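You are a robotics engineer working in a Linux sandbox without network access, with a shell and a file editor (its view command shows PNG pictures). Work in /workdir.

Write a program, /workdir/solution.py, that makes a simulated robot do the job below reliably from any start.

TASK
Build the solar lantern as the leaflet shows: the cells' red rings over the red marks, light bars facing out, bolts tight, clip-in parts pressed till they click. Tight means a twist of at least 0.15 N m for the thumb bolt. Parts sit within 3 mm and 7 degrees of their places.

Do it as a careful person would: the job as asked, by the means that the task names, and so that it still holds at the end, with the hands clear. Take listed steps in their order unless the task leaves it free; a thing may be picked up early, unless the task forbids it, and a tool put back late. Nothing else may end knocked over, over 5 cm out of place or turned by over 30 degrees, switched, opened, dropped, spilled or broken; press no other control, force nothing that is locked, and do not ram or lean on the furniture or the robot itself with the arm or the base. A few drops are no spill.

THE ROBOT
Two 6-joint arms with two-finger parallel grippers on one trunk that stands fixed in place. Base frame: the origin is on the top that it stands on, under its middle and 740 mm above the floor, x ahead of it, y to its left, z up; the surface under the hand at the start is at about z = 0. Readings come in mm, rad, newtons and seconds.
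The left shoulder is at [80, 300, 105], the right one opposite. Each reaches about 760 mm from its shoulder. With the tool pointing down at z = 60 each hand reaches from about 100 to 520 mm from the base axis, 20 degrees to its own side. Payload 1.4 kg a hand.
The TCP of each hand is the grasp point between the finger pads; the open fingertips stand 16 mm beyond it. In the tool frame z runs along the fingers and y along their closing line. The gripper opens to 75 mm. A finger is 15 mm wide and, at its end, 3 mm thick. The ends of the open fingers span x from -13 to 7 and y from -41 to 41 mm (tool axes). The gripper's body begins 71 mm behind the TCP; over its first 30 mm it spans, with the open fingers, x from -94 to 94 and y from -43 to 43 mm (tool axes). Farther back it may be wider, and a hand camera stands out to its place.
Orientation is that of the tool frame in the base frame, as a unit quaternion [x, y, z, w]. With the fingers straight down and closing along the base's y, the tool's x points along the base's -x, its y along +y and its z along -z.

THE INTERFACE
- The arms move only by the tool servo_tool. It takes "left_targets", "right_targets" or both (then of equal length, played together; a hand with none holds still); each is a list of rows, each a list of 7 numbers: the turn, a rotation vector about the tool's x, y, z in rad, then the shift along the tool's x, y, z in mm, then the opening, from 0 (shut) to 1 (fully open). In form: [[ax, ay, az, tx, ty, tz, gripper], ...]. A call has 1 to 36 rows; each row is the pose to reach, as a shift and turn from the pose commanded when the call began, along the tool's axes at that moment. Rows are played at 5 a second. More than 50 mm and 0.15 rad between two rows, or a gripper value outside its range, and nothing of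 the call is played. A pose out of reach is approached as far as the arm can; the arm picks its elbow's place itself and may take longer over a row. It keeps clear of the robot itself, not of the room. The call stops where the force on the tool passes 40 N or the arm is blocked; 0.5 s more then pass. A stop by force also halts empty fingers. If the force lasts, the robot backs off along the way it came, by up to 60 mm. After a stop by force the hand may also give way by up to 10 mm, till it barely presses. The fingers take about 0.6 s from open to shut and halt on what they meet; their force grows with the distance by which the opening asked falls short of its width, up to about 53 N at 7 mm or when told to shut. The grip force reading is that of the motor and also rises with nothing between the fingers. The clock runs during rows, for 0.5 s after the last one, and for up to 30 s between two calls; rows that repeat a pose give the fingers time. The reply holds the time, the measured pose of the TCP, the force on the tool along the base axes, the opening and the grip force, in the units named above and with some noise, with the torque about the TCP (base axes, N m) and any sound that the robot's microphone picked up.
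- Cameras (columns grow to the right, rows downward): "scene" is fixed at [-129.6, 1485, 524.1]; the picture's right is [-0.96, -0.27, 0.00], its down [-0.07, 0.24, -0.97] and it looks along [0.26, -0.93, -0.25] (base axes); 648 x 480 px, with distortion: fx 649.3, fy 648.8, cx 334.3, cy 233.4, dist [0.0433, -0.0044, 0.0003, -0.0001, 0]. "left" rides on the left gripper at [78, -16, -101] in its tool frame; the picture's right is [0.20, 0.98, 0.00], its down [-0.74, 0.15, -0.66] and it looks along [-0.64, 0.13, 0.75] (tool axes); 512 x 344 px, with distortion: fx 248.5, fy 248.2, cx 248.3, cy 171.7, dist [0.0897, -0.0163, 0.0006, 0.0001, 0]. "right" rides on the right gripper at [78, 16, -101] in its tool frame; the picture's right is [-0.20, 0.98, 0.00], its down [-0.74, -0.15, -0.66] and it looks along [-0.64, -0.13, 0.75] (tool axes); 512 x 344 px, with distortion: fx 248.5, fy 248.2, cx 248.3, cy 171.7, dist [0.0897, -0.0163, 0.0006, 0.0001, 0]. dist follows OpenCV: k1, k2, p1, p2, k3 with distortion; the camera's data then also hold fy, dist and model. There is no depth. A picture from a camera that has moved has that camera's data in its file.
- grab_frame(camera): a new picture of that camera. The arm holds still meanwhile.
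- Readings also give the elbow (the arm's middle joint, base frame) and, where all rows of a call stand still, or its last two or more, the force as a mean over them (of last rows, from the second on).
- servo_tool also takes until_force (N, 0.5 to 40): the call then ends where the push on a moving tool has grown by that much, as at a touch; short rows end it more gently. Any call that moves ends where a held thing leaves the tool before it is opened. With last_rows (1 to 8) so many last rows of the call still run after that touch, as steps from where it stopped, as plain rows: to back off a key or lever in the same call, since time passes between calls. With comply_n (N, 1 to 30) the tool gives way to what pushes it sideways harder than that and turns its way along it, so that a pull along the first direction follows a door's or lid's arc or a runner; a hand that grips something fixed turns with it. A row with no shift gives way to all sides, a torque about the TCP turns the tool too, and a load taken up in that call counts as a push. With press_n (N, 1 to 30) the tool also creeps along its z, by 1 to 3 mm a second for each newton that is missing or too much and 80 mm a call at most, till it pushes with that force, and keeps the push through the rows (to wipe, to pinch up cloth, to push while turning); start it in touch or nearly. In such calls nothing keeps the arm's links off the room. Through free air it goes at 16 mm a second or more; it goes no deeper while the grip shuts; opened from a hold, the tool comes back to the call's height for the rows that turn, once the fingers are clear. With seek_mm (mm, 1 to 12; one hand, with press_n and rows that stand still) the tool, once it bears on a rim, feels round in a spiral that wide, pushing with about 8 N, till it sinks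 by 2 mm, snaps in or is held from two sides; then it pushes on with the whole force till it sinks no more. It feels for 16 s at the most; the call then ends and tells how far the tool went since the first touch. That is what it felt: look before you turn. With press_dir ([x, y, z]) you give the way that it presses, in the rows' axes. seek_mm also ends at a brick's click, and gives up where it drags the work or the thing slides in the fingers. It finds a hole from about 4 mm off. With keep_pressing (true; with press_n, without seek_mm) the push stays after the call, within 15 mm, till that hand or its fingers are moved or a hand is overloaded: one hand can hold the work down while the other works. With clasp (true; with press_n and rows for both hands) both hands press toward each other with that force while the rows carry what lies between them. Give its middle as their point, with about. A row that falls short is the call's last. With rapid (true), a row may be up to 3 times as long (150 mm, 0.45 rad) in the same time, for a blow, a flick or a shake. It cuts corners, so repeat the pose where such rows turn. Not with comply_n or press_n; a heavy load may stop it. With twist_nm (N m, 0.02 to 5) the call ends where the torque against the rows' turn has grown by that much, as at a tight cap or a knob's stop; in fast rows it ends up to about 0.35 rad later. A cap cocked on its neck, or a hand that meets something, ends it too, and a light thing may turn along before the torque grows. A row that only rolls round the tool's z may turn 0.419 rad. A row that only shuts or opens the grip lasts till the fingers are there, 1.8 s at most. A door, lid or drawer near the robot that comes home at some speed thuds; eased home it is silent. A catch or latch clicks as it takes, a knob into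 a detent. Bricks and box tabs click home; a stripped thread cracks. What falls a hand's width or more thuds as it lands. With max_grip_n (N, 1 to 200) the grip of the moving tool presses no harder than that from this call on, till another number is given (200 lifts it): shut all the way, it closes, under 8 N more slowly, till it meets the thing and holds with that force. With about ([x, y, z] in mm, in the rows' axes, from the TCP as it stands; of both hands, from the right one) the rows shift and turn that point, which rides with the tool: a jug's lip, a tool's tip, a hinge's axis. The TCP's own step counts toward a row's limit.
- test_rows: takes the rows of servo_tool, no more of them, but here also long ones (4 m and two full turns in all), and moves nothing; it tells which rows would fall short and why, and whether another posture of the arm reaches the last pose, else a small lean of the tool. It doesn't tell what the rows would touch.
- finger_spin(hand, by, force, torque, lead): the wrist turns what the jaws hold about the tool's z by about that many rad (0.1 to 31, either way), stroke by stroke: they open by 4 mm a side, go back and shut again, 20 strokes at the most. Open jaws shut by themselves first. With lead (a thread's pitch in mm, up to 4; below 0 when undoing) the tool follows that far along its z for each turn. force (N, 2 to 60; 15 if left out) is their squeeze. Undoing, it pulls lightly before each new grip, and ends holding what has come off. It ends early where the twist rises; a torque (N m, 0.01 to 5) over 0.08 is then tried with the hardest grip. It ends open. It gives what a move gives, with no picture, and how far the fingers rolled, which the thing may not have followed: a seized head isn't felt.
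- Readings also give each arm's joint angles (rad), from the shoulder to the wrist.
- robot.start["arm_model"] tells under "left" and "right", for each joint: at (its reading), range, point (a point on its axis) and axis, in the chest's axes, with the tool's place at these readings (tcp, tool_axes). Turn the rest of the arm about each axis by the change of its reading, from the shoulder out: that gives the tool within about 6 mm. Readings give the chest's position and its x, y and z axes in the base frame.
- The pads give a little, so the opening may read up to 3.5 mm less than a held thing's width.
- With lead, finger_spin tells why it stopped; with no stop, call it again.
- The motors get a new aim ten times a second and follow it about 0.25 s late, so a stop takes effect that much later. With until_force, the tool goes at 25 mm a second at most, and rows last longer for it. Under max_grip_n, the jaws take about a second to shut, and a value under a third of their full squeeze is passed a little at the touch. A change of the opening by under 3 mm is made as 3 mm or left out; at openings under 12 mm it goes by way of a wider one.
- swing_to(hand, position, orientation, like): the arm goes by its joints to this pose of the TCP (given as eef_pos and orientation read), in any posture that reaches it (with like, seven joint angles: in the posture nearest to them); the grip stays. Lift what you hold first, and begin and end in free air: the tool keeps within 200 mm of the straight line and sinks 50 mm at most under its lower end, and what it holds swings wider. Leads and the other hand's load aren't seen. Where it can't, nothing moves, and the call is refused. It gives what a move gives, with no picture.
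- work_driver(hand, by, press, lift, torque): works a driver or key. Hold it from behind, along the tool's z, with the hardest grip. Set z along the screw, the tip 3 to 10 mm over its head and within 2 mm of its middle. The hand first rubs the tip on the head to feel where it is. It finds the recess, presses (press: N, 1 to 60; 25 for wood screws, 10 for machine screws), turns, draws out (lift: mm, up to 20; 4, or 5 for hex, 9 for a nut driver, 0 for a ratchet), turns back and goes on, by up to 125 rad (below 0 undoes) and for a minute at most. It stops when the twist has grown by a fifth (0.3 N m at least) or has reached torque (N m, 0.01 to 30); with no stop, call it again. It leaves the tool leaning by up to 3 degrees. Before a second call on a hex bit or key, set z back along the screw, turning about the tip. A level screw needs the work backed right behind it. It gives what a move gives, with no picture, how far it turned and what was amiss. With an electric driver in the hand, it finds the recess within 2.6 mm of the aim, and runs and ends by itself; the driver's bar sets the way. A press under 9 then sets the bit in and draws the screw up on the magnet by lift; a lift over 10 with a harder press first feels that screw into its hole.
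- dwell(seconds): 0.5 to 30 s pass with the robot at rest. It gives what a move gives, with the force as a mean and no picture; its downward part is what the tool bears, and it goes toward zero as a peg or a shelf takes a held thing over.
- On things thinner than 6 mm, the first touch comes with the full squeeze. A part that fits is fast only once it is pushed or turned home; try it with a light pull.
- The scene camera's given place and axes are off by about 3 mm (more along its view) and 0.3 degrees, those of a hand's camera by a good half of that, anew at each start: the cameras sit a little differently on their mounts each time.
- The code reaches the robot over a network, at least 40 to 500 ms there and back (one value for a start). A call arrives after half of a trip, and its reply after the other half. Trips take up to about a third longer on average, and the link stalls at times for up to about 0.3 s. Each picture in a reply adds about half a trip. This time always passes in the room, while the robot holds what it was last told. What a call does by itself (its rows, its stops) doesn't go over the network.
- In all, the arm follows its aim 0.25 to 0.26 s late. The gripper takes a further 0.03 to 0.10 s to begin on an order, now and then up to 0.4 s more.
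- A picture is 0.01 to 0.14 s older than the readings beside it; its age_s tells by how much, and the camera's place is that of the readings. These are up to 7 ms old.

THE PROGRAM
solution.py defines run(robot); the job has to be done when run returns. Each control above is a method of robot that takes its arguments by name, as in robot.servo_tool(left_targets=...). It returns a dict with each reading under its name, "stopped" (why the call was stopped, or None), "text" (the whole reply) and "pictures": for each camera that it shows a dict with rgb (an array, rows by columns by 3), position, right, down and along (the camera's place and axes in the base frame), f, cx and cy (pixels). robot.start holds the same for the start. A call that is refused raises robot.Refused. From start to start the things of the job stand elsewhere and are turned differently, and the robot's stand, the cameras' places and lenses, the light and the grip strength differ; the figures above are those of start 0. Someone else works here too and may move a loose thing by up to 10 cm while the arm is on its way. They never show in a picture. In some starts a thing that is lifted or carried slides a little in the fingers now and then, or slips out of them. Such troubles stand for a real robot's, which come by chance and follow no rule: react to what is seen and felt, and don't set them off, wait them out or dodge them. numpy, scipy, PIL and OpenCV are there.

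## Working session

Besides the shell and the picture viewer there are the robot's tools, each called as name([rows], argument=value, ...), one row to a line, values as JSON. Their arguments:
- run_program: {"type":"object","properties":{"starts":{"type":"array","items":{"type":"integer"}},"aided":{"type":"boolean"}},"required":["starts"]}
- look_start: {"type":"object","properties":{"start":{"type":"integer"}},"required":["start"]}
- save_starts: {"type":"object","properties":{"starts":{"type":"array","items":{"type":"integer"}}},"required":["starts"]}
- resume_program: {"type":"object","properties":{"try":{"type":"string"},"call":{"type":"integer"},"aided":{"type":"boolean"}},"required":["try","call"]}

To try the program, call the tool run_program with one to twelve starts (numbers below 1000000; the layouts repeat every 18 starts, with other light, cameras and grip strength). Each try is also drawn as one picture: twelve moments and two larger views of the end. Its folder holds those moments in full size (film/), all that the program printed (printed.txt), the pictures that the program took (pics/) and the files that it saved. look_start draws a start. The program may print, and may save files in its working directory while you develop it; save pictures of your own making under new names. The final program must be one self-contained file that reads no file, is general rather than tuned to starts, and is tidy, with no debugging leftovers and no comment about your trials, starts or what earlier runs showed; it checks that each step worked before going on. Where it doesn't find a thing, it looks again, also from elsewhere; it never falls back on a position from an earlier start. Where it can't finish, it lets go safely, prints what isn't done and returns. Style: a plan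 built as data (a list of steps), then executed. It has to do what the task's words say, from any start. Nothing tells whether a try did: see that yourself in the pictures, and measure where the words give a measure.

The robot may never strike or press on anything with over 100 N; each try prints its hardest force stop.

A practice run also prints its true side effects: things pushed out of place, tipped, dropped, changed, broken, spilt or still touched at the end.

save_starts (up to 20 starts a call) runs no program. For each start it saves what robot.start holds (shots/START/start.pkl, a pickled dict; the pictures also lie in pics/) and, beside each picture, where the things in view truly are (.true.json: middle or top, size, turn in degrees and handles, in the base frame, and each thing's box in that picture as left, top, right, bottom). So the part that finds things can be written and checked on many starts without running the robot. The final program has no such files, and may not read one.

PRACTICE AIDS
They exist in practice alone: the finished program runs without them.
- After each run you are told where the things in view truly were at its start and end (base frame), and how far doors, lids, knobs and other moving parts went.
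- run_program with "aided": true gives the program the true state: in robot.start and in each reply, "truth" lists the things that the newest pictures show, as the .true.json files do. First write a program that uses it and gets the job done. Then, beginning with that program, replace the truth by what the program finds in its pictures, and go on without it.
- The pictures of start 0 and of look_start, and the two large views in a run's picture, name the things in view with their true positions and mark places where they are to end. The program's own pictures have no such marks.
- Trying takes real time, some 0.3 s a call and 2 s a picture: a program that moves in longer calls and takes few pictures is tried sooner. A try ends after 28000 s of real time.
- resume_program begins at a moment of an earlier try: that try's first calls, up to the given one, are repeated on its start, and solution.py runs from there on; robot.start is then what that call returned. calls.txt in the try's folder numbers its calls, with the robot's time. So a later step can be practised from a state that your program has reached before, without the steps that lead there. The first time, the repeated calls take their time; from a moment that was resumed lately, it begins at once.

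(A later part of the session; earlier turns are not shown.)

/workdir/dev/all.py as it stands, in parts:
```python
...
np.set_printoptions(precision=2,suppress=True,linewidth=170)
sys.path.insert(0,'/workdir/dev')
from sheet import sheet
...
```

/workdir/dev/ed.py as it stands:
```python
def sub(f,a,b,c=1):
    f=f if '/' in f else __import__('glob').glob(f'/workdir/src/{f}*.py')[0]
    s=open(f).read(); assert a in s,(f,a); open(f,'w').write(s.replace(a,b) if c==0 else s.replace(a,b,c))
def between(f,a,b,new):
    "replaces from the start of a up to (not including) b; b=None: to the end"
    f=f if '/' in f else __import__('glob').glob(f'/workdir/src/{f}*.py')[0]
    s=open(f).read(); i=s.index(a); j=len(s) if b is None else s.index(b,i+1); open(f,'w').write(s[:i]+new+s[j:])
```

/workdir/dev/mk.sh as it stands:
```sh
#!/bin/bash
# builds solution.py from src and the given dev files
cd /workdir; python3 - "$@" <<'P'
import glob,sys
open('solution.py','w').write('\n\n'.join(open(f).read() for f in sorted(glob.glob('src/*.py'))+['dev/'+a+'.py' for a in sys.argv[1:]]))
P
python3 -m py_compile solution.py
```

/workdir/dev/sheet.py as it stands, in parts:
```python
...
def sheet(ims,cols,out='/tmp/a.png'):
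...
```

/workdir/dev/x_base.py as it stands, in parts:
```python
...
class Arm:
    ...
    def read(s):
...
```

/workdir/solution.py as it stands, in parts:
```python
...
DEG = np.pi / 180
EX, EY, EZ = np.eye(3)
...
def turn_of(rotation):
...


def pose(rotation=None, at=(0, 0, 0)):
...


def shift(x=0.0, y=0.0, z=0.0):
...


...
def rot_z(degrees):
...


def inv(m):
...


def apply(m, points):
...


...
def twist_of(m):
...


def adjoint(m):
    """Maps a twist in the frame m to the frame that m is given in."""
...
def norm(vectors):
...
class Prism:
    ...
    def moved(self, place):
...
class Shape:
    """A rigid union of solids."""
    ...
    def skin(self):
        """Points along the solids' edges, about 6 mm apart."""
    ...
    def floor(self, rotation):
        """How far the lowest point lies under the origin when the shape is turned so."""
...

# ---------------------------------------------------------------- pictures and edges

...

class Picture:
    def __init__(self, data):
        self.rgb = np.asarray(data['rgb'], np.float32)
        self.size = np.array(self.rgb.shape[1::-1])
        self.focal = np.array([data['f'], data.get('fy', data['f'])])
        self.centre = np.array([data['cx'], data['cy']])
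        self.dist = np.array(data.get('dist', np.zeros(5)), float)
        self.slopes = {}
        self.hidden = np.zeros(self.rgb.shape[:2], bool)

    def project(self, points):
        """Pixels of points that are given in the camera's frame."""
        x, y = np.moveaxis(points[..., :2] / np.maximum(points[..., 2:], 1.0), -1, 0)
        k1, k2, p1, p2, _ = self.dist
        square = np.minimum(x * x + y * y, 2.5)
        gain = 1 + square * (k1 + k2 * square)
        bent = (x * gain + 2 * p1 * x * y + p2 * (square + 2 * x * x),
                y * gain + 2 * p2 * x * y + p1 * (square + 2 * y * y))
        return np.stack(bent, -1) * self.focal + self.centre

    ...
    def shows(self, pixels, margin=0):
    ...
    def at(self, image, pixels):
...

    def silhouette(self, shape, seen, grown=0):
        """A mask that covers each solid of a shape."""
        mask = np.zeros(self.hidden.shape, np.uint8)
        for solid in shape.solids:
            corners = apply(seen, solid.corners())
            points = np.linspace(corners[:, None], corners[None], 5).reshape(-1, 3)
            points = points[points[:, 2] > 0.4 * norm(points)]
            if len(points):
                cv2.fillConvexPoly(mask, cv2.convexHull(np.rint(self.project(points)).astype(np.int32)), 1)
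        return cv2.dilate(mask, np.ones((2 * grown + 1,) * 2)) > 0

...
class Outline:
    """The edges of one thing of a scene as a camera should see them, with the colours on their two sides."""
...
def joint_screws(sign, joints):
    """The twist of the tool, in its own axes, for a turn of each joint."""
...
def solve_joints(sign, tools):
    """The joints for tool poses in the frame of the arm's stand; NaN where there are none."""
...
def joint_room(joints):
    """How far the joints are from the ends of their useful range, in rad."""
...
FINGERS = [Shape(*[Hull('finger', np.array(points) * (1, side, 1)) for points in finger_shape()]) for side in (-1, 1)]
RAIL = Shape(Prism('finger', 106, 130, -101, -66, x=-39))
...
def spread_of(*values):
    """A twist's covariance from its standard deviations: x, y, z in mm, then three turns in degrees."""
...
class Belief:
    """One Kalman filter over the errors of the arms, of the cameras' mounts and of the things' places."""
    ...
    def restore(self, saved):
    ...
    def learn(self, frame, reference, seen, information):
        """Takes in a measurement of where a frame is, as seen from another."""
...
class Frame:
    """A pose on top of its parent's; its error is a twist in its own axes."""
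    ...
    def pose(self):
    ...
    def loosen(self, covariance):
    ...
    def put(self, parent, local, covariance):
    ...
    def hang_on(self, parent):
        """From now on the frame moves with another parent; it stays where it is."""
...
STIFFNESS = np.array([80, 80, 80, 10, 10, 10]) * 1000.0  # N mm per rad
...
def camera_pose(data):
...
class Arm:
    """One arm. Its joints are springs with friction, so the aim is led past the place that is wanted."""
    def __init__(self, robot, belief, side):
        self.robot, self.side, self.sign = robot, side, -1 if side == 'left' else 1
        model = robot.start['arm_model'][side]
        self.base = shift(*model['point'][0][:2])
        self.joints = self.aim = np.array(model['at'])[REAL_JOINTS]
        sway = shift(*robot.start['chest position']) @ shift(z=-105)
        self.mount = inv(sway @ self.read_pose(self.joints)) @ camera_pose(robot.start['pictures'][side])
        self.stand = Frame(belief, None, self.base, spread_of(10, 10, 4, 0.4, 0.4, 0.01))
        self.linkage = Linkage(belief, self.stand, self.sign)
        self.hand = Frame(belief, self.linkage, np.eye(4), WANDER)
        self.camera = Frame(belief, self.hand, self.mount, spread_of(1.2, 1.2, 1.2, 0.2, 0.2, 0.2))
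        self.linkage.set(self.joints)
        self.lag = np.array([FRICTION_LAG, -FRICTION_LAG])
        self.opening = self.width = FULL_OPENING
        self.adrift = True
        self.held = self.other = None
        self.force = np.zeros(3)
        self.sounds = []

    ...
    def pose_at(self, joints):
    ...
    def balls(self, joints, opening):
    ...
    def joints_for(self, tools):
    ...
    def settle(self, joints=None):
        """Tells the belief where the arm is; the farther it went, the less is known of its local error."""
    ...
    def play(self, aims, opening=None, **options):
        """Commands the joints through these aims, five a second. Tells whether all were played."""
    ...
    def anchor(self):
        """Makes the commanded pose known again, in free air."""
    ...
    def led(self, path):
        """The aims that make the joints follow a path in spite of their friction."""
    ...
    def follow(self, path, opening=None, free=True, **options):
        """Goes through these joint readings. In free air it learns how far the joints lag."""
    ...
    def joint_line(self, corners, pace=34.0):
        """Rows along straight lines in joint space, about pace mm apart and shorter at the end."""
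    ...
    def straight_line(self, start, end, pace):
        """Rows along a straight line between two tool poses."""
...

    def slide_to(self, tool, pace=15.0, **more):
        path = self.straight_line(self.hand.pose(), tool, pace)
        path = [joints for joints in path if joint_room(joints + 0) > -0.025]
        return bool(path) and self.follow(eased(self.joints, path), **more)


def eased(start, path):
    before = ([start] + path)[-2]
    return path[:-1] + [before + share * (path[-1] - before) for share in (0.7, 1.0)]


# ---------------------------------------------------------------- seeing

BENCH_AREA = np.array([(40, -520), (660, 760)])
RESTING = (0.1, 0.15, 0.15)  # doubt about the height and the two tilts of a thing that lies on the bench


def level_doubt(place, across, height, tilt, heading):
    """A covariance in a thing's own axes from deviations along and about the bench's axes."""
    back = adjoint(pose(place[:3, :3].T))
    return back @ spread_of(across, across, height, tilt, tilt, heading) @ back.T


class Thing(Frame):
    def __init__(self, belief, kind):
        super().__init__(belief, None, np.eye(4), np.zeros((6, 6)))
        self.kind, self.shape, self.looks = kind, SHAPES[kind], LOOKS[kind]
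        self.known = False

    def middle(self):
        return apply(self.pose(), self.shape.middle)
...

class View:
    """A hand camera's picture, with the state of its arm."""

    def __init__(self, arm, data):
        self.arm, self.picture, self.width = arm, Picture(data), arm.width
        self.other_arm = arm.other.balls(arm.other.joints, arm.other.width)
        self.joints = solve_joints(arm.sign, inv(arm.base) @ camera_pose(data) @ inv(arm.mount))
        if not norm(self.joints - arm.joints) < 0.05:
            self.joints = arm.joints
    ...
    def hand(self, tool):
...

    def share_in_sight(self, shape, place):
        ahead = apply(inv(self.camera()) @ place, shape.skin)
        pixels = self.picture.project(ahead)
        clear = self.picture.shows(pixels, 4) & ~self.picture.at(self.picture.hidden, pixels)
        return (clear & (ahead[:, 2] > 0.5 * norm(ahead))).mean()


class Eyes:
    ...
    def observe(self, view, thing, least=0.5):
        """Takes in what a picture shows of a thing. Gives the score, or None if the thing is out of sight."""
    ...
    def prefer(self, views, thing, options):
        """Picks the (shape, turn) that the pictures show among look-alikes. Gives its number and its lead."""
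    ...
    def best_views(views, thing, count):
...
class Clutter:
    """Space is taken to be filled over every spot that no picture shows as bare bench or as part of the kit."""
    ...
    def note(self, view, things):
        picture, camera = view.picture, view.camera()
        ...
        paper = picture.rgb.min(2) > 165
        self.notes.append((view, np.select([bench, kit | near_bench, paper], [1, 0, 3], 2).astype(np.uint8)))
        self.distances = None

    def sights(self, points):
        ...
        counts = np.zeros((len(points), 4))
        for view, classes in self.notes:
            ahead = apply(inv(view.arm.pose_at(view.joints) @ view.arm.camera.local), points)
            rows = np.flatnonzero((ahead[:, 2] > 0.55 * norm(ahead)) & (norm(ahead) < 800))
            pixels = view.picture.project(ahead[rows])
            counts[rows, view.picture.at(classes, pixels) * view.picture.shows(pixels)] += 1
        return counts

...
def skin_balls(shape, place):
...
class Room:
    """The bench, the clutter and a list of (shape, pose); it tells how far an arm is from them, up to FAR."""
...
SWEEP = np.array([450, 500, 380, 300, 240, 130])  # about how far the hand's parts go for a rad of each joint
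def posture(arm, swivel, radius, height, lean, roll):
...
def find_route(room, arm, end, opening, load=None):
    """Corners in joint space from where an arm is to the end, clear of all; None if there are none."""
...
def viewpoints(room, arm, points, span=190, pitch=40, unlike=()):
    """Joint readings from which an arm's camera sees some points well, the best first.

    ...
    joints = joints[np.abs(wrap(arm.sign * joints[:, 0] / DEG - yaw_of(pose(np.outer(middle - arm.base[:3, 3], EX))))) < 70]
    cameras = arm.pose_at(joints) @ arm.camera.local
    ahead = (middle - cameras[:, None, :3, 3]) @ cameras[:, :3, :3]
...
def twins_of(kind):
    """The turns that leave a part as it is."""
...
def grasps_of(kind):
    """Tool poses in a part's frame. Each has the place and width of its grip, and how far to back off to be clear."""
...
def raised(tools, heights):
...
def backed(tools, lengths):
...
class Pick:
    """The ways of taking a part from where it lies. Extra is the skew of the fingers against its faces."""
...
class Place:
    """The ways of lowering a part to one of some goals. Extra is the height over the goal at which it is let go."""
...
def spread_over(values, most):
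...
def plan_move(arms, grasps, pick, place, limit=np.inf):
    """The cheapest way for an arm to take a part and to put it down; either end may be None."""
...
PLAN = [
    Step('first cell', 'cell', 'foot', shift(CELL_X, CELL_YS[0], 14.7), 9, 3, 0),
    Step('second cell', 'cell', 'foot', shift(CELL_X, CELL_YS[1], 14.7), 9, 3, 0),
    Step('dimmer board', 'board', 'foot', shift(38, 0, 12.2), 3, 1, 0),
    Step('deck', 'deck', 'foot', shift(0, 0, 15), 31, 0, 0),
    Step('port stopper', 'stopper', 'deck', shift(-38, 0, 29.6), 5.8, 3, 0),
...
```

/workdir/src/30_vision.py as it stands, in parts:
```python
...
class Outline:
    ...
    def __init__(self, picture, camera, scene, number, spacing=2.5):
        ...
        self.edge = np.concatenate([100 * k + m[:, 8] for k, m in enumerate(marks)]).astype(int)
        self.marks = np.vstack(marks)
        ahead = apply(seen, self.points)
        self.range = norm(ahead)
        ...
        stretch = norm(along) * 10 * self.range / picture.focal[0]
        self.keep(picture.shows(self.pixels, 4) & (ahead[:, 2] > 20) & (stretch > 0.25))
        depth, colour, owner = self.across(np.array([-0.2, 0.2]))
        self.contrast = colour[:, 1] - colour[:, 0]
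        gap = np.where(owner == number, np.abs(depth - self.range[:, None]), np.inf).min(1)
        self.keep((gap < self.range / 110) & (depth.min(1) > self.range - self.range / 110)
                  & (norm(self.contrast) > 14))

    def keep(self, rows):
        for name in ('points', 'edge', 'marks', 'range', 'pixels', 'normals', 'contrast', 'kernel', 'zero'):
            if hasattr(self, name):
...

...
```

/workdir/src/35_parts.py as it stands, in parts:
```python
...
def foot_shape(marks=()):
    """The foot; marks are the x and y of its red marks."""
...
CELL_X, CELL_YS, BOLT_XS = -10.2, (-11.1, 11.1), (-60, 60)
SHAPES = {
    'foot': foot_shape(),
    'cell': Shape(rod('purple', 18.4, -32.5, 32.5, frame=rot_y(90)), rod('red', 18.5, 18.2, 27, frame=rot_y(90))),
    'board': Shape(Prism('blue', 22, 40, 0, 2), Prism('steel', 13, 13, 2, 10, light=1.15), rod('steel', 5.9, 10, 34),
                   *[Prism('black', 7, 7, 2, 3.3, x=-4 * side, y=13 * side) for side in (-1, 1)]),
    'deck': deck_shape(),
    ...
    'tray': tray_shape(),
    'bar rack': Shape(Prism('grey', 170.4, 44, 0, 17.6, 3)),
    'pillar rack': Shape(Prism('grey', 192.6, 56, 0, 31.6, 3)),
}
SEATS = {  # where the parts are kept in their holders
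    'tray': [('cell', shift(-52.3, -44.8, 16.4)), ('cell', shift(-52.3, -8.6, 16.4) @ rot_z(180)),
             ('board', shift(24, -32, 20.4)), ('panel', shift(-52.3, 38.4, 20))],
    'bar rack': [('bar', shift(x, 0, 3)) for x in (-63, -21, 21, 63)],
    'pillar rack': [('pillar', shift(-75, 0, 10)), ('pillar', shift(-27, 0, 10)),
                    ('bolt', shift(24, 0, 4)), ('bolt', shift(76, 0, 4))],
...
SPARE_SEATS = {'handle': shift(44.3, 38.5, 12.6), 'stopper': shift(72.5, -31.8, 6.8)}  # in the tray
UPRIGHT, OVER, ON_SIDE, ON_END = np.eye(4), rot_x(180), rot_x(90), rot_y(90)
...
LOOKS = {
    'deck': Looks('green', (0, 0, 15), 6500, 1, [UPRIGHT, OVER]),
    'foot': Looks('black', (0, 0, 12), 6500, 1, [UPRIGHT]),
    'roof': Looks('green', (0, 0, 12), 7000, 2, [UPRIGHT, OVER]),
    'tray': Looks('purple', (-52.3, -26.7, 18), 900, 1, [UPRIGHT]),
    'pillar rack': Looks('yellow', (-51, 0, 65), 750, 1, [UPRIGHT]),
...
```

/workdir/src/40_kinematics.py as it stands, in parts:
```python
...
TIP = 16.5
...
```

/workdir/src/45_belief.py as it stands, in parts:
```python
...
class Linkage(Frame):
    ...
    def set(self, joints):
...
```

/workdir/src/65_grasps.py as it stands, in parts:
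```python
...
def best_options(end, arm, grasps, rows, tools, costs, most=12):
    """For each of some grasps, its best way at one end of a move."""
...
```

```bash
cd /workdir
python3 - <<'E'
exec(open('/workdir/dev/ed.py').read())
between('30','class Picture:','    def project','''class Lens:
    def __init__(self, data):
        self.size = np.array(np.shape(data['rgb'])[1::-1])
        self.focal = np.array([data['f'], data.get('fy', data['f'])])
        self.centre = np.array([data['cx'], data['cy']])
        self.dist = np.array(data.get('dist', np.zeros(5)), float)

''')
sub('30','    def silhouette(self','''
class Picture(Lens):
    def __init__(self, data):
        super().__init__(data)
        self.rgb = np.asarray(data['rgb'], np.float32)
        self.slopes = {}
        self.hidden = np.zeros(self.rgb.shape[:2], bool)

    def silhouette(self''')
sub('50',"        self.stand = Frame(","        self.lens = Lens(robot.start['pictures'][side])\n        self.stand = Frame(")
sub('57',"self.notes.append((view, np.select([bench, kit | near_bench, paper], [1, 0, 3], 2).astype(np.uint8)))","classes = np.select([bench, kit | near_bench, paper], [1, 0, 3], 2).astype(np.uint8)\n        self.notes.append((view.arm, view.joints, classes))")
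sub('57',"for view, classes in self.notes:","for arm, joints, classes in self.notes:")
sub('57',"view.arm.pose_at(view.joints) @ view.arm.camera.local","arm.pose_at(joints) @ arm.camera.local")
sub('57',"""view.picture.project(ahead[rows])
            counts[rows, view.picture.at(classes, pixels) * view.picture.shows(pixels)] += 1""","""arm.lens.project(ahead[rows])
            counts[rows, arm.lens.at(classes, pixels) * arm.lens.shows(pixels)] += 1""")
between('55','class View:','    def share_in_sight','''def hand_shapes(tool, width):
    return [(FINGERS[0], tool @ shift(y=-width / 2)), (FINGERS[1], tool @ shift(y=width / 2)), (RAIL, tool)]


class View:
    """A hand camera's picture, with the state of the arms."""

    def __init__(self, arm, data):
        self.arm, self.picture, self.width = arm, Picture(data), arm.width
        self.other_arm = arm.other.balls(arm.other.joints, arm.other.width)
        self.other_hand = hand_shapes(arm.other.hand.pose(), arm.other.width)
        self.joints = solve_joints(arm.sign, inv(arm.base) @ camera_pose(data) @ inv(arm.mount))
        if not norm(self.joints - arm.joints) < 0.05:
            self.joints = arm.joints
        for shape, place in hand_shapes(np.eye(4), self.width):
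            self.picture.hidden |= self.picture.silhouette(shape, inv(arm.camera.local) @ place, 2)

    def camera(self):
        self.arm.settle(self.joints)
        return self.arm.camera.pose()

    def scene(self, thing, things):
        """What the camera has before it, with the given thing first."""
        others = [(other.shape, other.pose()) for other in things if other.known and other is not thing]
        return [(thing.shape, thing.pose())] + others + hand_shapes(self.arm.hand.pose(), self.width) + self.other_hand

''')
sub('55',"        self.known = False\n\n    def middle","        self.known = self.built = False\n\n    def middle")
between('50','    def slide_to','def eased','''    def slide_to(self, tool, pace=15.0, **more):
        path = [joints for joints in self.straight_line(self.hand.pose(), tool, pace) if joint_room(joints) > -0.025]
        return bool(path) and self.follow(eased(self.joints, path), **more)

    def home_on(self, tool, within=0.7, tries=3):
        """Creeps up to a pose in free air."""
        for _ in range(tries):
            miss = self.joints_for(tool) - self.joints
            if not norm(self.hand.pose()[:3, 3] - tool[:3, 3]) > within or not np.isfinite(miss).all():
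                break
            against = miss * (self.aim - self.joints) < 0
            across = np.where(miss > 0, *self.lag) * 0.8 - (self.aim - self.joints)
            step = miss + across * against * (np.abs(miss) > 0.06 * DEG)
            self.play([self.aim + 0.6 * step, self.aim + step])

    def give(self, joints, force, point):
        """How far the joints' springs must be wound up to push with a force at a point in the tool's frame."""
        push = force @ self.pose_at(joints)[:3, :3]
        return joint_screws(self.sign, joints).T @ np.r_[push, np.cross(point, push)] / STIFFNESS

    def grip(self, opening, force=200):
        self.play([self.aim] * 4, opening, max_grip_n=force)


''')
E
cat > src/70_bench.py <<'E'
# ---------------------------------------------------------------- looking about and getting about

SURVEY = {  # swivel, radius and roll of each hand for the first look at the bench
    'left': [(45, 230, -50), (15, 290, 0), (30, 290, 50), (15, 230, 50), (-30, 170, -50), (-60, 230, 50), (-45, 290, 100)],
    'right': [(-30, 170, -50), (0, 230, -100), (15, 170, -50), (45, 290, -100), (15, 290, 0), (30, 230, 50), (-15, 170, 100)],
}
LOOSE_KINDS = ('deck', 'foot', 'roof', 'tray', 'pillar rack', 'bar rack', 'handle', 'disc', 'globe', 'core', 'stopper', 'knob')
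IN_SEAT = spread_of(0.5, 0.5, 0.4, 0.7, 0.7, 1)
HALF_TURN = rot_z(180)


class Trouble(Exception):
    pass


class Bench:
    """The robot with all that it knows of the bench."""

    def __init__(self, robot):
        self.robot, self.belief, self.clutter = robot, Belief(), Clutter()
        left, right = self.arms = [Arm(robot, self.belief, side) for side in SURVEY]
        left.other, right.other = right, left
        self.things = [Thing(self.belief, kind) for kind in LOOSE_KINDS]
        for holder in [self.one(kind) for kind in SEATS]:
            for kind, seat in SEATS[holder.kind]:
                self.things.append(Thing(self.belief, kind))
                self.things[-1].put(holder, seat, IN_SEAT)
        self.eyes = Eyes(self.belief, self.things)

    def one(self, kind):
        return next(thing for thing in self.things if thing.kind == kind)

    def family(self, thing):
        """A thing and all that it carries."""
        return [thing] + [each for other in self.things if other.parent is thing for each in self.family(other)]

    def room(self, *without):
        return Room(self.clutter, [(thing.shape, thing.pose()) for thing in self.things
                                   if thing.known and thing not in without])

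    def load(self, arm):
        return arm.held and np.vstack([skin_balls(thing.shape, inv(arm.hand.pose()) @ thing.pose())
                                       for thing in self.family(arm.held)])

    def rest_posture(self, arm):
        return posture(arm, -25 * arm.sign, 210, 200, 20, 0)

    def travel(self, arm, joints, opening=None):
        """Takes an arm to some joint readings round all that is known. Tells whether it got there."""
        opening = arm.opening if opening is None else opening
        for attempt in range(3):
            room = self.room(*self.family(arm.held) if arm.held else ())
            wide = arm.width if arm.held else max(opening, arm.opening)
            route = find_route(room, arm, joints, wide, self.load(arm))
            if route is None:
                other = arm.other
                if other.held or norm(other.joints - self.rest_posture(other)) < 0.1 or attempt:
                    return False
                route = find_route(self.room(), other, self.rest_posture(other), other.opening)
                if route:
                    other.follow(other.joint_line(route))
                continue
            if arm.adrift:
                arm.anchor()
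            if arm.follow(arm.joint_line(route), opening) and norm((arm.joints - joints) * SWEEP) < 15:
                return True
        return False

    def snap(self, arm):
        reply = self.robot.grab_frame(camera=arm.side)
        for each in self.arms:
            each.settle()
        return View(arm, reply['pictures'][arm.side])

    def view_of(self, arm, points, **wishes):
        """Takes a free hand's camera to where it sees some points. Gives the picture, or None."""
        if arm.opening > 1:
            self.travel(arm, arm.joints, 0)
        for joints in itertools.islice(viewpoints(self.room(), arm, points, **wishes), 4):
            if self.travel(arm, joints, 0):
                return self.snap(arm)
        return None

    def survey(self):
        views = []
        for arm in self.arms:
            arm.anchor()
            arm.follow(arm.joint_line([arm.joints, posture(arm, arm.sign * arm.joints[0] / DEG, 240, 200, 15, 0)]), 0)
        for arm in self.arms:
            for swivel, radius, roll in SURVEY[arm.side]:
                arm.follow(arm.joint_line([arm.joints, posture(arm, swivel, radius, 200, 15, roll)]))
                views.append(self.snap(arm))
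            arm.follow(arm.joint_line([arm.joints, self.rest_posture(arm)]))
        for kind in LOOSE_KINDS:
            self.find(views, self.one(kind))
        for view in views:
            self.clutter.note(view, self.things)
        for thing in self.things:
            if thing.known:
                self.read_details(views, thing)
        return views

    def find(self, views, thing, rests=None):
        """Looks in some pictures for a thing, with all that it carries."""
        if thing.kind in SPARE_SEATS and self.one('tray').known:
            before = self.belief.save()
            thing.put(self.one('tray'), SPARE_SEATS[thing.kind], IN_SEAT)
            thing.known = True
            if np.mean([self.eyes.observe(view, thing) or 0 for view in self.eyes.best_views(views, thing, 3)] or 0) > 0.5:
                return True
            self.belief.restore(before)
        family, own = self.family(thing), thing.shape
        thing.shape = Shape(*[solid.moved(inv(thing.pose()) @ each.pose()) for each in family for solid in each.shape.solids])
        for each in family:
            each.known = False
        found = self.eyes.find(views, thing, rests or thing.looks.rests[:1])
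        thing.shape = own
        for each in family:
            each.known = found
        return found

    def read_details(self, views, thing):
        """Settles which way round a thing lies, and where the foot has its red marks."""
        if thing.kind in ('deck', 'cell', 'bar'):
            turned, lead = self.eyes.prefer(views, thing, [(thing.shape, UPRIGHT), (thing.shape, HALF_TURN)])
            if turned and lead > 0.04:
                thing.put(thing.parent, thing.local @ HALF_TURN, self.belief.covariance[thing.slots, thing.slots].copy())
            return lead
        if thing.kind == 'foot':
            self.marks = []
            for y in CELL_YS:
                places = [(CELL_X + way * MARK_OFFSET, y) for way in (1, -1)]
                self.marks.append(places[self.eyes.prefer(views, thing, [(foot_shape([xy]), UPRIGHT) for xy in places])[0]])
            thing.shape = foot_shape(self.marks)
E
sed -i 's/^CELL_X, CELL_YS, BOLT_XS = .*/CELL_X, CELL_YS, MARK_OFFSET, BOLT_XS = -10.2, (-11.1, 11.1), 24.6, (-60, 60)/' src/35_parts.py
cat > src/75_hands.py <<'E'
# ---------------------------------------------------------------- taking and placing

SQUEEZE = {'globe': 20}
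IN_GRIP = np.diag(1 / np.array([np.inf, 0.3, np.inf, 1 * DEG, np.inf, 1 * DEG]) ** 2)


def say(*words):
    print(*words, flush=True)


class Hands(Bench):
    def lift_of(self, part):
        """How far a part has to rise to be clear of its holder."""
        sunk = part.parent.shape.high[2] - part.local[2, 3] + part.shape.floor(part.local) if part.parent else 0
        return 22 + max(sunk, 0)

    def pick_of(self, part):
        return Pick(self.room(*self.family(part)), part.kind, part.pose(), self.lift_of(part))

    def take(self, part, move):
        """Grips a part and lifts it. Tells whether the hand holds it."""
        arm, pick = move.arm, move.pick
        grasp, planned = inv(part.pose()) @ pick.tool, part.pose()
        if not self.travel(arm, arm.joints_for(backed(pick.tool, move.back)), pick.opening):
            raise Trouble(f'no way to the {part.kind}')
        view = self.snap(arm)
        root = part.parent or part
        root.loosen(level_doubt(root.pose(), 1, 0.1, 0.1, 1))
        if part.parent:
            self.eyes.observe(view, part.parent)
        score = self.eyes.observe(view, part)
        dbg('pre', self, view, [part], score, twist_of(inv(planned) @ part.pose()))
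        if score is None or score < 0.5:
            part.known = False
            return False
        planned = part.pose()
        self.read_details([view], part) if part.kind != 'foot' else None
        if norm(twist_of(inv(planned) @ part.pose())[3:]) > 1:
            return False
        tool = part.pose() @ grasp
        arm.slide_to(backed(tool, move.back - 6))
        arm.slide_to(backed(tool, 5), 10)
        arm.home_on(backed(tool, 5), 1.0, 2)
        arm.slide_to(tool, 3, free=False)
        dbg('at', twist_of(inv(tool) @ arm.hand.pose()))
        lift = self.lift_of(part)
        arm.settle()
        part.hang_on(arm.hand)
        arm.grip(0, SQUEEZE.get(part.kind, 200))
        dbg('width', arm.width, move.width)
        arm.held = part
        self.align(part, arm, move.hold, grasp)
        arm.slide_to(raised(arm.hand.pose(), lift), 10)
        if not -4.5 < arm.width - move.width < 2:
            raise Trouble('missed')
        return True

    def align(self, part, arm, hold, grasp):
        """The fingers centre a part and turn its faces their way."""
        wanted = min((inv(twin @ hold) for twin in twins_of(part.kind)),
                     key=lambda local: norm(turn_of(local[:3, :3].T @ inv(grasp)[:3, :3])))
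        to_part = adjoint(inv(part.local))
        part.loosen(to_part @ spread_of(0.8, 4, 0.8, 8, 1.5, 5) @ to_part.T)
        to_tool = adjoint(wanted)
        self.belief.learn(part, arm.hand, wanted, to_tool.T @ IN_GRIP @ to_tool)

    def sight(self, arm, anchors, points):
        """Looks at a held part and at the lantern with both hands' cameras."""
        part = arm.held
        to_part = adjoint(inv(part.local))
        part.loosen(to_part @ spread_of(1, 0.2, 1, 0.4, 2, 0.4) @ to_part.T)
        helper = self.view_of(arm.other, points, pitch=30, unlike=[arm.camera.pose()[:3, 3]])
        scores = []
        for view in [self.snap(arm)] + [helper] * bool(helper):
            scores.append([self.eyes.observe(view, thing) for thing in [*anchors, part]])
            dbg('sight', self, view, [*anchors, part], scores[-1], twist_of(part.local))
        return scores

    def push(self, arm, force, point, path=None, rows=6):
        """Winds the arm up to press down with a force at a point in the tool's frame, then lets off."""
        start, place = arm.aim, arm.joints
        wound = arm.give(place, -force * EZ, point)
        heard = len(arm.sounds)
        arm.play([start + wound * share for share in (*np.linspace(0, 1, rows + 1)[1:], 1, 1)])
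        dbg('pushed', arm.hand.pose()[:3, 3] - arm.pose_at(place)[:3, 3], arm.force)
        arm.play([arm.aim + (arm.joints - arm.aim) * share for share in (0.4, 0.7, 0.85)])
        dbg('let off', arm.hand.pose()[:3, 3] - arm.pose_at(place)[:3, 3], arm.force)
        return arm.sounds[heard:]

    def let_go(self, arm, opening, back):
        part = arm.held
        arm.play([arm.aim + (arm.joints - arm.aim) * 0.7])
        arm.grip(opening)
        arm.held = None
        arm.slide_to(backed(arm.hand.pose(), back), 10)
        return part
E
cat > src/85_build.py <<'E'
class Builder(Hands):
    def __init__(self, robot):
        super().__init__(robot)
        self.foot = self.one('foot')
        self.placed = {'foot': (self.foot, UPRIGHT)}

    def goal(self, step):
        host, seat = self.placed[step.host]
        return host.pose() @ inv(seat) @ step.seat

    def anchors(self, step):
        names = dict.fromkeys(['foot', 'deck', 'roof', step.host])
        return [self.placed[name][0] for name in names if name in self.placed]

    def plan_step(self, step):
        best = None, None
        for part in self.things:
            if part.kind == step.kind and part.known and not part.built:
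                place = Place(self.room(part), step.kind, [self.goal(step)], step.entry + 12, step.drop)
                move = plan_move(self.arms, grasps_of(step.kind), self.pick_of(part), place, best[1].cost - 0.5 if best[1] else np.inf)
                best = (part, move) if move else best
        return best

    def fit_part(self, step):
        for attempt in range(3):
            part, move = self.plan_step(step)
            if not move:
                raise Trouble('no plan')
            dbg('plan', step.name, move)
            twin = inv(self.goal(step)) @ raised(move.place.tool, -move.place.extra) @ inv(move.hold)
            if self.take(part, move):
                break
        arm = move.arm
        twin = min((twin @ each for each in twins_of(part.kind)),
                   key=lambda t: norm(turn_of((self.goal(step) @ t @ inv(part.local))[:3, :3].T @ move.place.tool[:3, :3])))

        def tool(height):
            return raised(self.goal(step) @ twin @ inv(part.local), height)

        def offset():
            goal = self.goal(step) @ twin
            return np.r_[part.pose()[:3, 3] - goal[:3, 3], turn_of(part.pose()[:3, :3] @ goal[:3, :3].T) / DEG]

        if not self.travel(arm, arm.joints_for(tool(step.entry + 12))):
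            raise Trouble('no way to the lantern')
        self.foot.loosen(level_doubt(self.foot.pose(), 1.5, 0.1, 0.1, 1))
        lowest = part.shape.skin[part.shape.skin[:, 2] < part.shape.low[2] + 25]
        points = np.vstack([apply(part.pose(), spread_over(lowest, 20)), apply(raised(self.goal(step), step.entry), spread_over(lowest, 20))])
        self.sight(arm, self.anchors(step), points)
        dbg('offset', offset())
        arm.slide_to(tool(step.entry + 3), 4)
        arm.home_on(tool(step.entry + 3), 0.5)
        dbg('over', offset())
        depth = max(move.place.extra, step.entry - 5)
        arm.slide_to(tool(depth - 2), 2, free=False)
        dbg('down', offset())
        tip = apply(part.local, (0, 0, part.shape.low[2]))
        for radius in (1.5, 3):
            if offset()[2] < max(depth + 0.8, step.entry - 2):
                break
            angles = np.linspace(0, 6 * np.pi, 30)
            path = [arm.joints_for(shift(r * np.cos(a), r * np.sin(a)) @ tool(offset()[2] - 0.5))
                    for a, r in zip(angles, radius * np.minimum(1, np.minimum(angles / 10, (6 * np.pi - angles) / 2)))]
            wound = arm.give(arm.joints, -3 * EZ, tip)
            arm.play([aim + wound for aim in arm.led(path)])
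            dbg('spiral', offset())
        if move.place.extra < step.entry - 5:
            arm.slide_to(tool(move.place.extra - 1.5), 4, free=False)
            dbg('home', offset())
        if move.place.extra == 0:
            self.push(arm, 22, tip)
            dbg('pressed', offset())
        host, seat = self.placed[step.host]
        self.let_go(arm, move.place.opening, move.back)
        part.put(host, inv(seat) @ step.seat @ twin, spread_of(1, 1, 2, 2, 2, 2))
        part.built = True
        self.placed[step.name] = part, step.seat @ twin
        self.foot.loosen(level_doubt(self.foot.pose(), 1.5, 0.1, 0.1, 1))
        for view in (self.snap(arm), self.snap(arm.other)):
            scores = [self.eyes.observe(view, thing) for thing in [*self.anchors(step), part]]
            dbg('after', self, view, [*self.anchors(step), part], scores, twist_of(inv(step.seat @ twin) @ inv(self.foot.pose()) @ part.pose()))
E
cat > dev/dbg.py <<'E'
import pickle,os,io,time
np.set_printoptions(precision=1,suppress=True,linewidth=200)
DBG={'n':0,'f':None,'robot':None,'t0':time.time()}
def fmt(x):
    if isinstance(x,np.ndarray): return str(np.r_[x[:3],x[3:]/DEG] if x.shape==(6,) and np.abs(x[3:]).max()<0.3 and DBG.get('tw') else x)
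    if isinstance(x,(float,np.floating)): return f'{x:.2f}'
    if isinstance(x,(list,tuple)) and not hasattr(x,'_fields'): return '['+' '.join(map(fmt,x))+']'
    if isinstance(x,Move):
        f=lambda o:f'lean {np.degrees(np.arccos(-o.tool[2,2])):.0f} x{o.extra:.0f} o{o.opening:.0f} c{o.cost:.1f}' if o else '-'
        return f'{x.arm.side} c{x.cost:.1f} w{x.width:.0f} | {f(x.pick)} | {f(x.place)}'
    if isinstance(x,Thing): return x.kind
    return str(x)
def dbg(tag,*a):
    n=len(DBG['robot'].log)-1+DBG['n'] if DBG['robot'] else 0
    DBG['tw']=tag in('pre','sight','after','at')
    if a and isinstance(a[0],Bench):
        b,view,things=a[:3]; a=(view.arm.side[0],)+a[3:]
        os.makedirs('ov',exist_ok=True); cam=view.camera()
        P=[Outline(view.picture,cam,view.scene(t,b.things),0,3.0).pixels for t in things if t.known and view.share_in_sight(t.shape,t.pose())>0]
        np.savez_compressed(f'ov/{n:04d}_{view.arm.side[0]}_{tag}.npz',rgb=view.picture.rgb.astype(np.uint8),*P)
    with open('dbg.txt','a') as f: print(n,tag,*map(fmt,a),file=f)
class Rec:
    "logs every call"
    def __init__(s,robot): s.r=robot; s.start=robot.start; s.Refused=robot.Refused; s.log=[('start',{},robot.start)]; DBG['robot']=s
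    def __getattr__(s,name):
        if name.startswith('__'): raise AttributeError(name)
        f=getattr(s.r,name)
        def g(**kw):
            try: r=f(**kw)
            except s.Refused as e: s.log.append((name,kw,{'refused':str(e)})); dbg('REFUSED',name,e); raise
            s.log.append((name,kw,r))
            x=[l for l in r['text'].split('\n') if l and not l.startswith(('time','left_','right_','chest')) and 'joints allow' not in l]
            if x and name!='grab_frame': dbg('#',' | '.join(x)[:300])
            return r
        return g
    def save(s): pickle.dump(s.log,open('log.pkl','wb'))
class Pk(pickle.Pickler):
    def persistent_id(s,o):
        if isinstance(o,Rec): return ('robot',0)
        if isinstance(o,type) and globals().get(o.__name__) is o and o.__module__==Rec.__module__: return ('g',o.__name__)
        if isinstance(o,Shape):
            for k,v in SHAPES.items():
                if v is o: return ('shape',k)
        if isinstance(o,Looks):
            for k,v in LOOKS.items():
                if v is o: return ('looks',k)
class Upk(pickle.Unpickler):
    def persistent_load(s,p): return DBG['robot'] if p[0]=='robot' else globals()[p[1]] if p[0]=='g' else SHAPES[p[1]] if p[0]=='shape' else LOOKS[p[1]]
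def keep_state(b,tag):
    n=len(DBG['robot'].log)-1+DBG['n']; os.makedirs('st',exist_ok=True)
    with open(f'st/{n:04d}.pkl','wb') as f: Pk(f).dump(b)
    dbg('STATE',tag,f"t={time.time()-DBG['t0']:.0f}")
def load_state(path):
    DBG['n']=int(os.path.basename(path)[:4]); return Upk(open(path,'rb')).load()
E
cat > dev/x_run.py <<'E'
RESUME=None; UPTO=4; SKIP=('port stopper',)
def run(robot):
    R=Rec(robot)
    try:
        if RESUME: b=load_state(RESUME)
        else: b=Builder(R); b.survey(); keep_state(b,'survey')
        for step in PLAN[:UPTO]:
            if step.name in b.placed or step.name in SKIP: continue
            b.fit_part(step); keep_state(b,step.name)
    finally: R.save()
E
cat > dev/ov.py <<'E'
import sys,glob,numpy as np,cv2
sys.path.insert(0,'/workdir/dev')
from sheet import sheet
# usage: ov.py run first last [cols] [size] [plain|full]
run=sorted(glob.glob(f'/workdir/runs/{sys.argv[1]}*'))[-1]; a,b=int(sys.argv[2]),int(sys.argv[3]); cols=int(sys.argv[4]) if len(sys.argv)>4 else 5; S=int(sys.argv[5]) if len(sys.argv)>5 else 340
opt=' '.join(sys.argv[6:]); ims=[]
for f in sorted(glob.glob(run+'/ov/*.npz')):
    name=f.split('/')[-1][:-4]
    if not a<=int(name[:4])<=b: continue
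    if 'only=' in opt and not any(k in name for k in opt.split('only=')[1].split()[0].split(',')): continue
    d=np.load(f); rgb=d['rgb']; Ps=[d[k] for k in d.files if k!='rgb' and len(d[k])]
    P=Ps[-1] if Ps else np.array([[0,0],[511,343.]])
    c=(P.min(0)+P.max(0))/2; h=max((P.max(0)-P.min(0)).max()/2+25,55)
    if 'full' in opt: c=np.array([256,172.]); h=256
    z=S/(2*h); M=np.array([[-z,0,S/2+z*c[0]],[0,-z,S/2+z*c[1]]])
    im=cv2.warpAffine((255*(rgb[...,::-1]/255)**(1/1.3)).astype(np.uint8),M,(S,S),flags=cv2.INTER_CUBIC)
    for k,Q in enumerate(Ps if 'plain' not in opt else []):
        for p in Q@M[:,:2].T+M[:,2]: cv2.circle(im,tuple(int(v) for v in np.rint(p*16)),10,(255,0,255) if k==len(Ps)-1 else (255,255,0),-1,cv2.LINE_AA,4)
    cv2.putText(im,name,(4,14),0,0.5,(0,255,255),1); ims.append(im)
sheet(ims,cols)
E
sed -i "s/^RESUME=None; UPTO=4/RESUME=None; UPTO=4/" dev/x_run.py; dev/mk.sh dbg x_run
```

```text
(no output)
```

run_program(starts=[0], aided=true)

```text
start 0: the program crashed; ended at 118 s after 60 calls; force stops 0; side effects: none; picture: runs/012_start0/film.png
truly, at the start (base frame, mm): lantern foot middle [282.0, 14.0, 10.0], turned 174.0 degrees; dimmer board middle [207.0, 176.0, 37.0], turned -122.0 degrees; lantern deck middle [415.0, 238.0, 20.0], turned -84.0 degrees; lamp core middle [410.0, 117.0, 19.0], turned -119.0 degrees; light bar middle [373.0, -101.0, 29.0], turned -95.0 degrees; light bar middle [369.0, -143.0, 29.0], turned -95.0 degrees; light bar middle [365.0, -185.0, 29.0], turned -95.0 degrees; light bar middle [361.0, -227.0, 29.0], turned -95.0 degrees; mirror disc middle [206.0, -87.0, 9.0], turned -91.0 degrees; lantern pillar middle [452.0, -160.0, 54.0], turned -83.0 degrees; lantern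 pillar middle [459.0, -208.0, 54.0], turned -83.0 degrees; lantern roof middle [501.0, 213.0, 8.0], turned -92.0 degrees; lantern cell middle [235.0, 248.0, 16.0], turned -122.0 degrees; lantern cell middle [265.0, 229.0, 16.0], turned 58.0 degrees; port stopper middle [264.0, -134.0, 6.0], turned 24.0 degrees; thumb bolt middle [466.0, -258.0, 74.0], turned -82.0 degrees
truly, at the end (base frame, mm): lantern foot middle [282.0, 14.0, 10.0], turned 174.0 degrees; dimmer board middle [207.0, 176.0, 37.0], turned -122.0 degrees; lantern deck middle [415.0, 238.0, 20.0], turned -84.0 degrees; lamp core middle [410.0, 117.0, 19.0], turned -119.0 degrees; light bar middle [365.0, -185.0, 29.0], turned -95.0 degrees; light bar middle [361.0, -227.0, 29.0], turned -95.0 degrees; lantern globe middle [196.0, -213.0, 37.0], turned -172.0 degrees; mirror disc middle [206.0, -87.0, 9.0], turned -91.0 degrees; lantern pillar middle [452.0, -160.0, 54.0], turned -83.0 degrees; lantern pillar middle [459.0, -208.0, 54.0], turned -83.0 degrees; lantern roof middle [501.0, 213.0, 8.0], turned -92.0 degrees; lantern cell middle [293.0, 24.0, 14.0], turned 175.0 degrees; lantern cell middle [265.0, 229.0, 16.0], turned 58.0 degrees; dimmer knob middle [149.0, 37.0, 8.0], turned -57.0 degrees; port stopper middle [264.0, -134.0, 6.0], turned 24.0 degrees; thumb bolt middle [466.0, -258.0, 74.0], turned -82.0 degrees
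Traceback (most recent call last):
  File "solution.py", line 2191, in run
    b.fit_part(step); keep_state(b,step.name)
    ~~~~~~~~~~^^^^^^
  File "solution.py", line 2071, in fit_part
    raise Trouble('no plan')
<run_path>.Trouble: no plan
```

```bash
cd /workdir && cat runs/012_start0/dbg.txt; ls runs/012_start0 runs/012_start0/st; python3 dev/ov.py 012 0 999 5 340
```

```text
34 STATE survey t=39
34 plan first cell left c5.6 w65 | lean 0 x0 o75 c0.9 | lean 0 x0 o75 c1.6
36 pre l 0.73 [ 1.   0.   0.2 -0.1 -0.3 -0.2]
41 at [-0.6 -0.4  0.2  0.  -0.   0.1]
42 width 63.80 65.00
47 sight l [0.70 0.81] [-0.3  0.  17.8 -2.2  2.2 -0. ]
47 sight r [0.66 0.53] [ 0.   0.  17.1 -2.2  2.2 -0. ]
47 offset [-0.2  0.1 22.4 -0.1 -0.4  0.2]
51 over [-0.6 -0.3 11.2 -0.1  0.   0.1]
52 down [ 1.  -0.6  6.3 -0.2 -0.5 -0.3]
53 home [ 1.1 -0.4  4.5 -0.2 -0.5 -0. ]
54 # heard: snap
54 pushed [-1.6 -0.4 -6.1] [ 1.7 -0.8 23.8]
55 let off [-0.2  0.1 -4.7] [-1.5  3.1  2.2]
55 pressed [ 0.7 -0.4 -0.1 -0.6  0.1  0.2]
60 after l [0.73 0.86] [-0.1 -0.2 -0.5 -0.  -0.2 -0.5]
60 after r [0.61 0.63] [-0.  -0.5 -0.1  0.  -0.2  0. ]
60 STATE first cell t=64
runs/012_start0:
calls.txt
dbg.txt
film
film.png
log.pkl
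ov
pics
printed.txt
solution.py
st

runs/012_start0/st:
0034.pkl
0060.pkl
```

View /tmp/a.png

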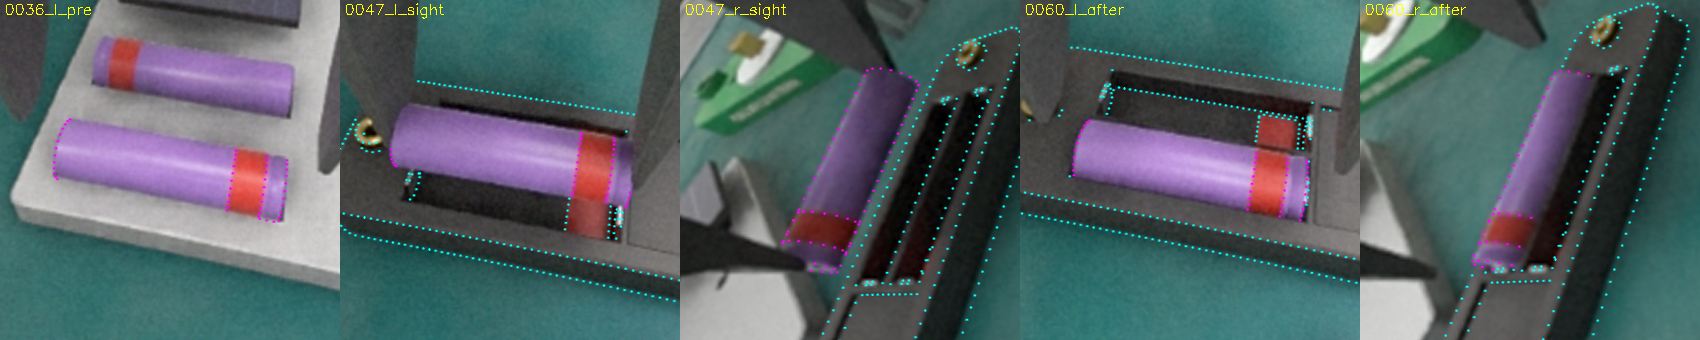

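```bash
cd /workdir && python3 - <<'E'
exec(open('/workdir/dev/ed.py').read())
sub('30',"""        self.keep(picture.shows(self.pixels, 4) & (ahead[:, 2] > 20) & (stretch > 0.25))
""","""        curve = np.concatenate([piece.radius * m[:, 7] for piece, m in zip(shape.pieces, marks)])
        self.slack = self.range / 110 + np.sqrt(0.6 * curve * self.range / picture.focal[0]) / np.maximum(stretch, 0.25)
        self.keep(picture.shows(self.pixels, 4) & (ahead[:, 2] > 20) & (stretch > 0.25))
""")
sub('30',"""        self.keep((gap < self.range / 110) & (depth.min(1) > self.range - self.range / 110)
                  & (norm(self.contrast) > 14))""","""        self.keep((gap < self.slack) & (depth.min(1) > self.range - self.slack) & (norm(self.contrast) > 14))""")
sub('30',"'marks', 'range',","'slack', 'range',")
sub('30',"        self.marks = np.vstack(marks)\n","")
E
cat >> dev/all.py <<'E'
def state(run,n):
    "loads a pickled Builder offline"
    if 'Upk' not in globals(): exec(open('/workdir/dev/dbg.py').read(),globals()); np.set_printoptions(precision=2)
    return load_state(sorted(glob.glob(f'/workdir/runs/{run}*/st/{n:04d}.pkl'))[-1])
def why(end,arm,G):
    t,c=end.survey(arm,G); rows=np.flatnonzero(np.isfinite(c.min((1,2))))
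    o=best_options(end,arm,G,rows,t,c) if len(rows) else []
    return {int(r):x.cost for r,x in zip(rows,o) if x.cost<np.inf},len(rows)
E
cat > /tmp/t1.py <<'E'
exec(open('/workdir/dev/all.py').read())
b=state('012',60); step=PLAN[1]; part=[t for t in b.things if t.kind=='cell' and not t.built][0]; G=grasps_of('cell')
print(part.known,part.local,b.lift_of(part))
for a in b.arms:
    p,n=why(b.pick_of(part),a,G); q,m=why(Place(b.room(part),'cell',[b.goal(step)],21,3),a,G); print(len(p),n,len(q),m,len(set(p)&set(q)))
    f=lambda d:sorted({(int(G.width[r]),int(np.degrees(np.arccos(-G.tool[r][2,2]))),round(float(TIP-(G.at[r]-G.tool[r][:3,3])@G.tool[r][:3,2]),1)) for r in d})[:20]
    print(f(p)); print(f(q))
E
python3 /tmp/t1.py
```

```text
True [[ -1.   -0.    0.  -52.3]
 [  0.   -1.    0.   -8.6]
 [  0.    0.    1.   16.4]
 [  0.    0.    0.    1. ]] 27.435448038914803
36 243 20 145 0
[(18, 0, 1.5), (18, 6, 1.5), (18, 11, 1.5), (18, 12, 1.5), (65, 0, 1.5), (65, 0, 3.0), (65, 0, 5.0), (65, 6, 1.5), (65, 6, 3.0), (65, 6, 5.0), (65, 11, 1.5), (65, 11, 3.0), (65, 11, 5.0), (65, 12, 1.5), (65, 12, 3.0), (65, 12, 5.0), (65, 18, 1.5), (65, 18, 3.0), (65, 18, 5.0), (65, 23, 1.5)]
[(65, 0, 1.5), (65, 0, 3.0), (65, 0, 5.0), (65, 6, 1.5), (65, 6, 3.0), (65, 6, 5.0), (65, 11, 1.5), (65, 11, 3.0), (65, 18, 1.5), (65, 18, 3.0), (65, 24, 1.5), (65, 24, 3.0), (65, 29, 1.5), (65, 29, 3.0), (65, 36, 1.5), (65, 42, 1.5), (65, 48, 1.5)]
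0 176 20 210 0
[]
[(65, 0, 1.5), (65, 0, 3.0), (65, 0, 5.0), (65, 6, 1.5), (65, 6, 3.0), (65, 6, 5.0), (65, 12, 1.5), (65, 12, 3.0), (65, 18, 1.5), (65, 18, 3.0), (65, 23, 1.5), (65, 23, 3.0), (65, 30, 1.5), (65, 30, 3.0), (65, 36, 1.5), (65, 42, 1.5), (65, 48, 1.5)]
```

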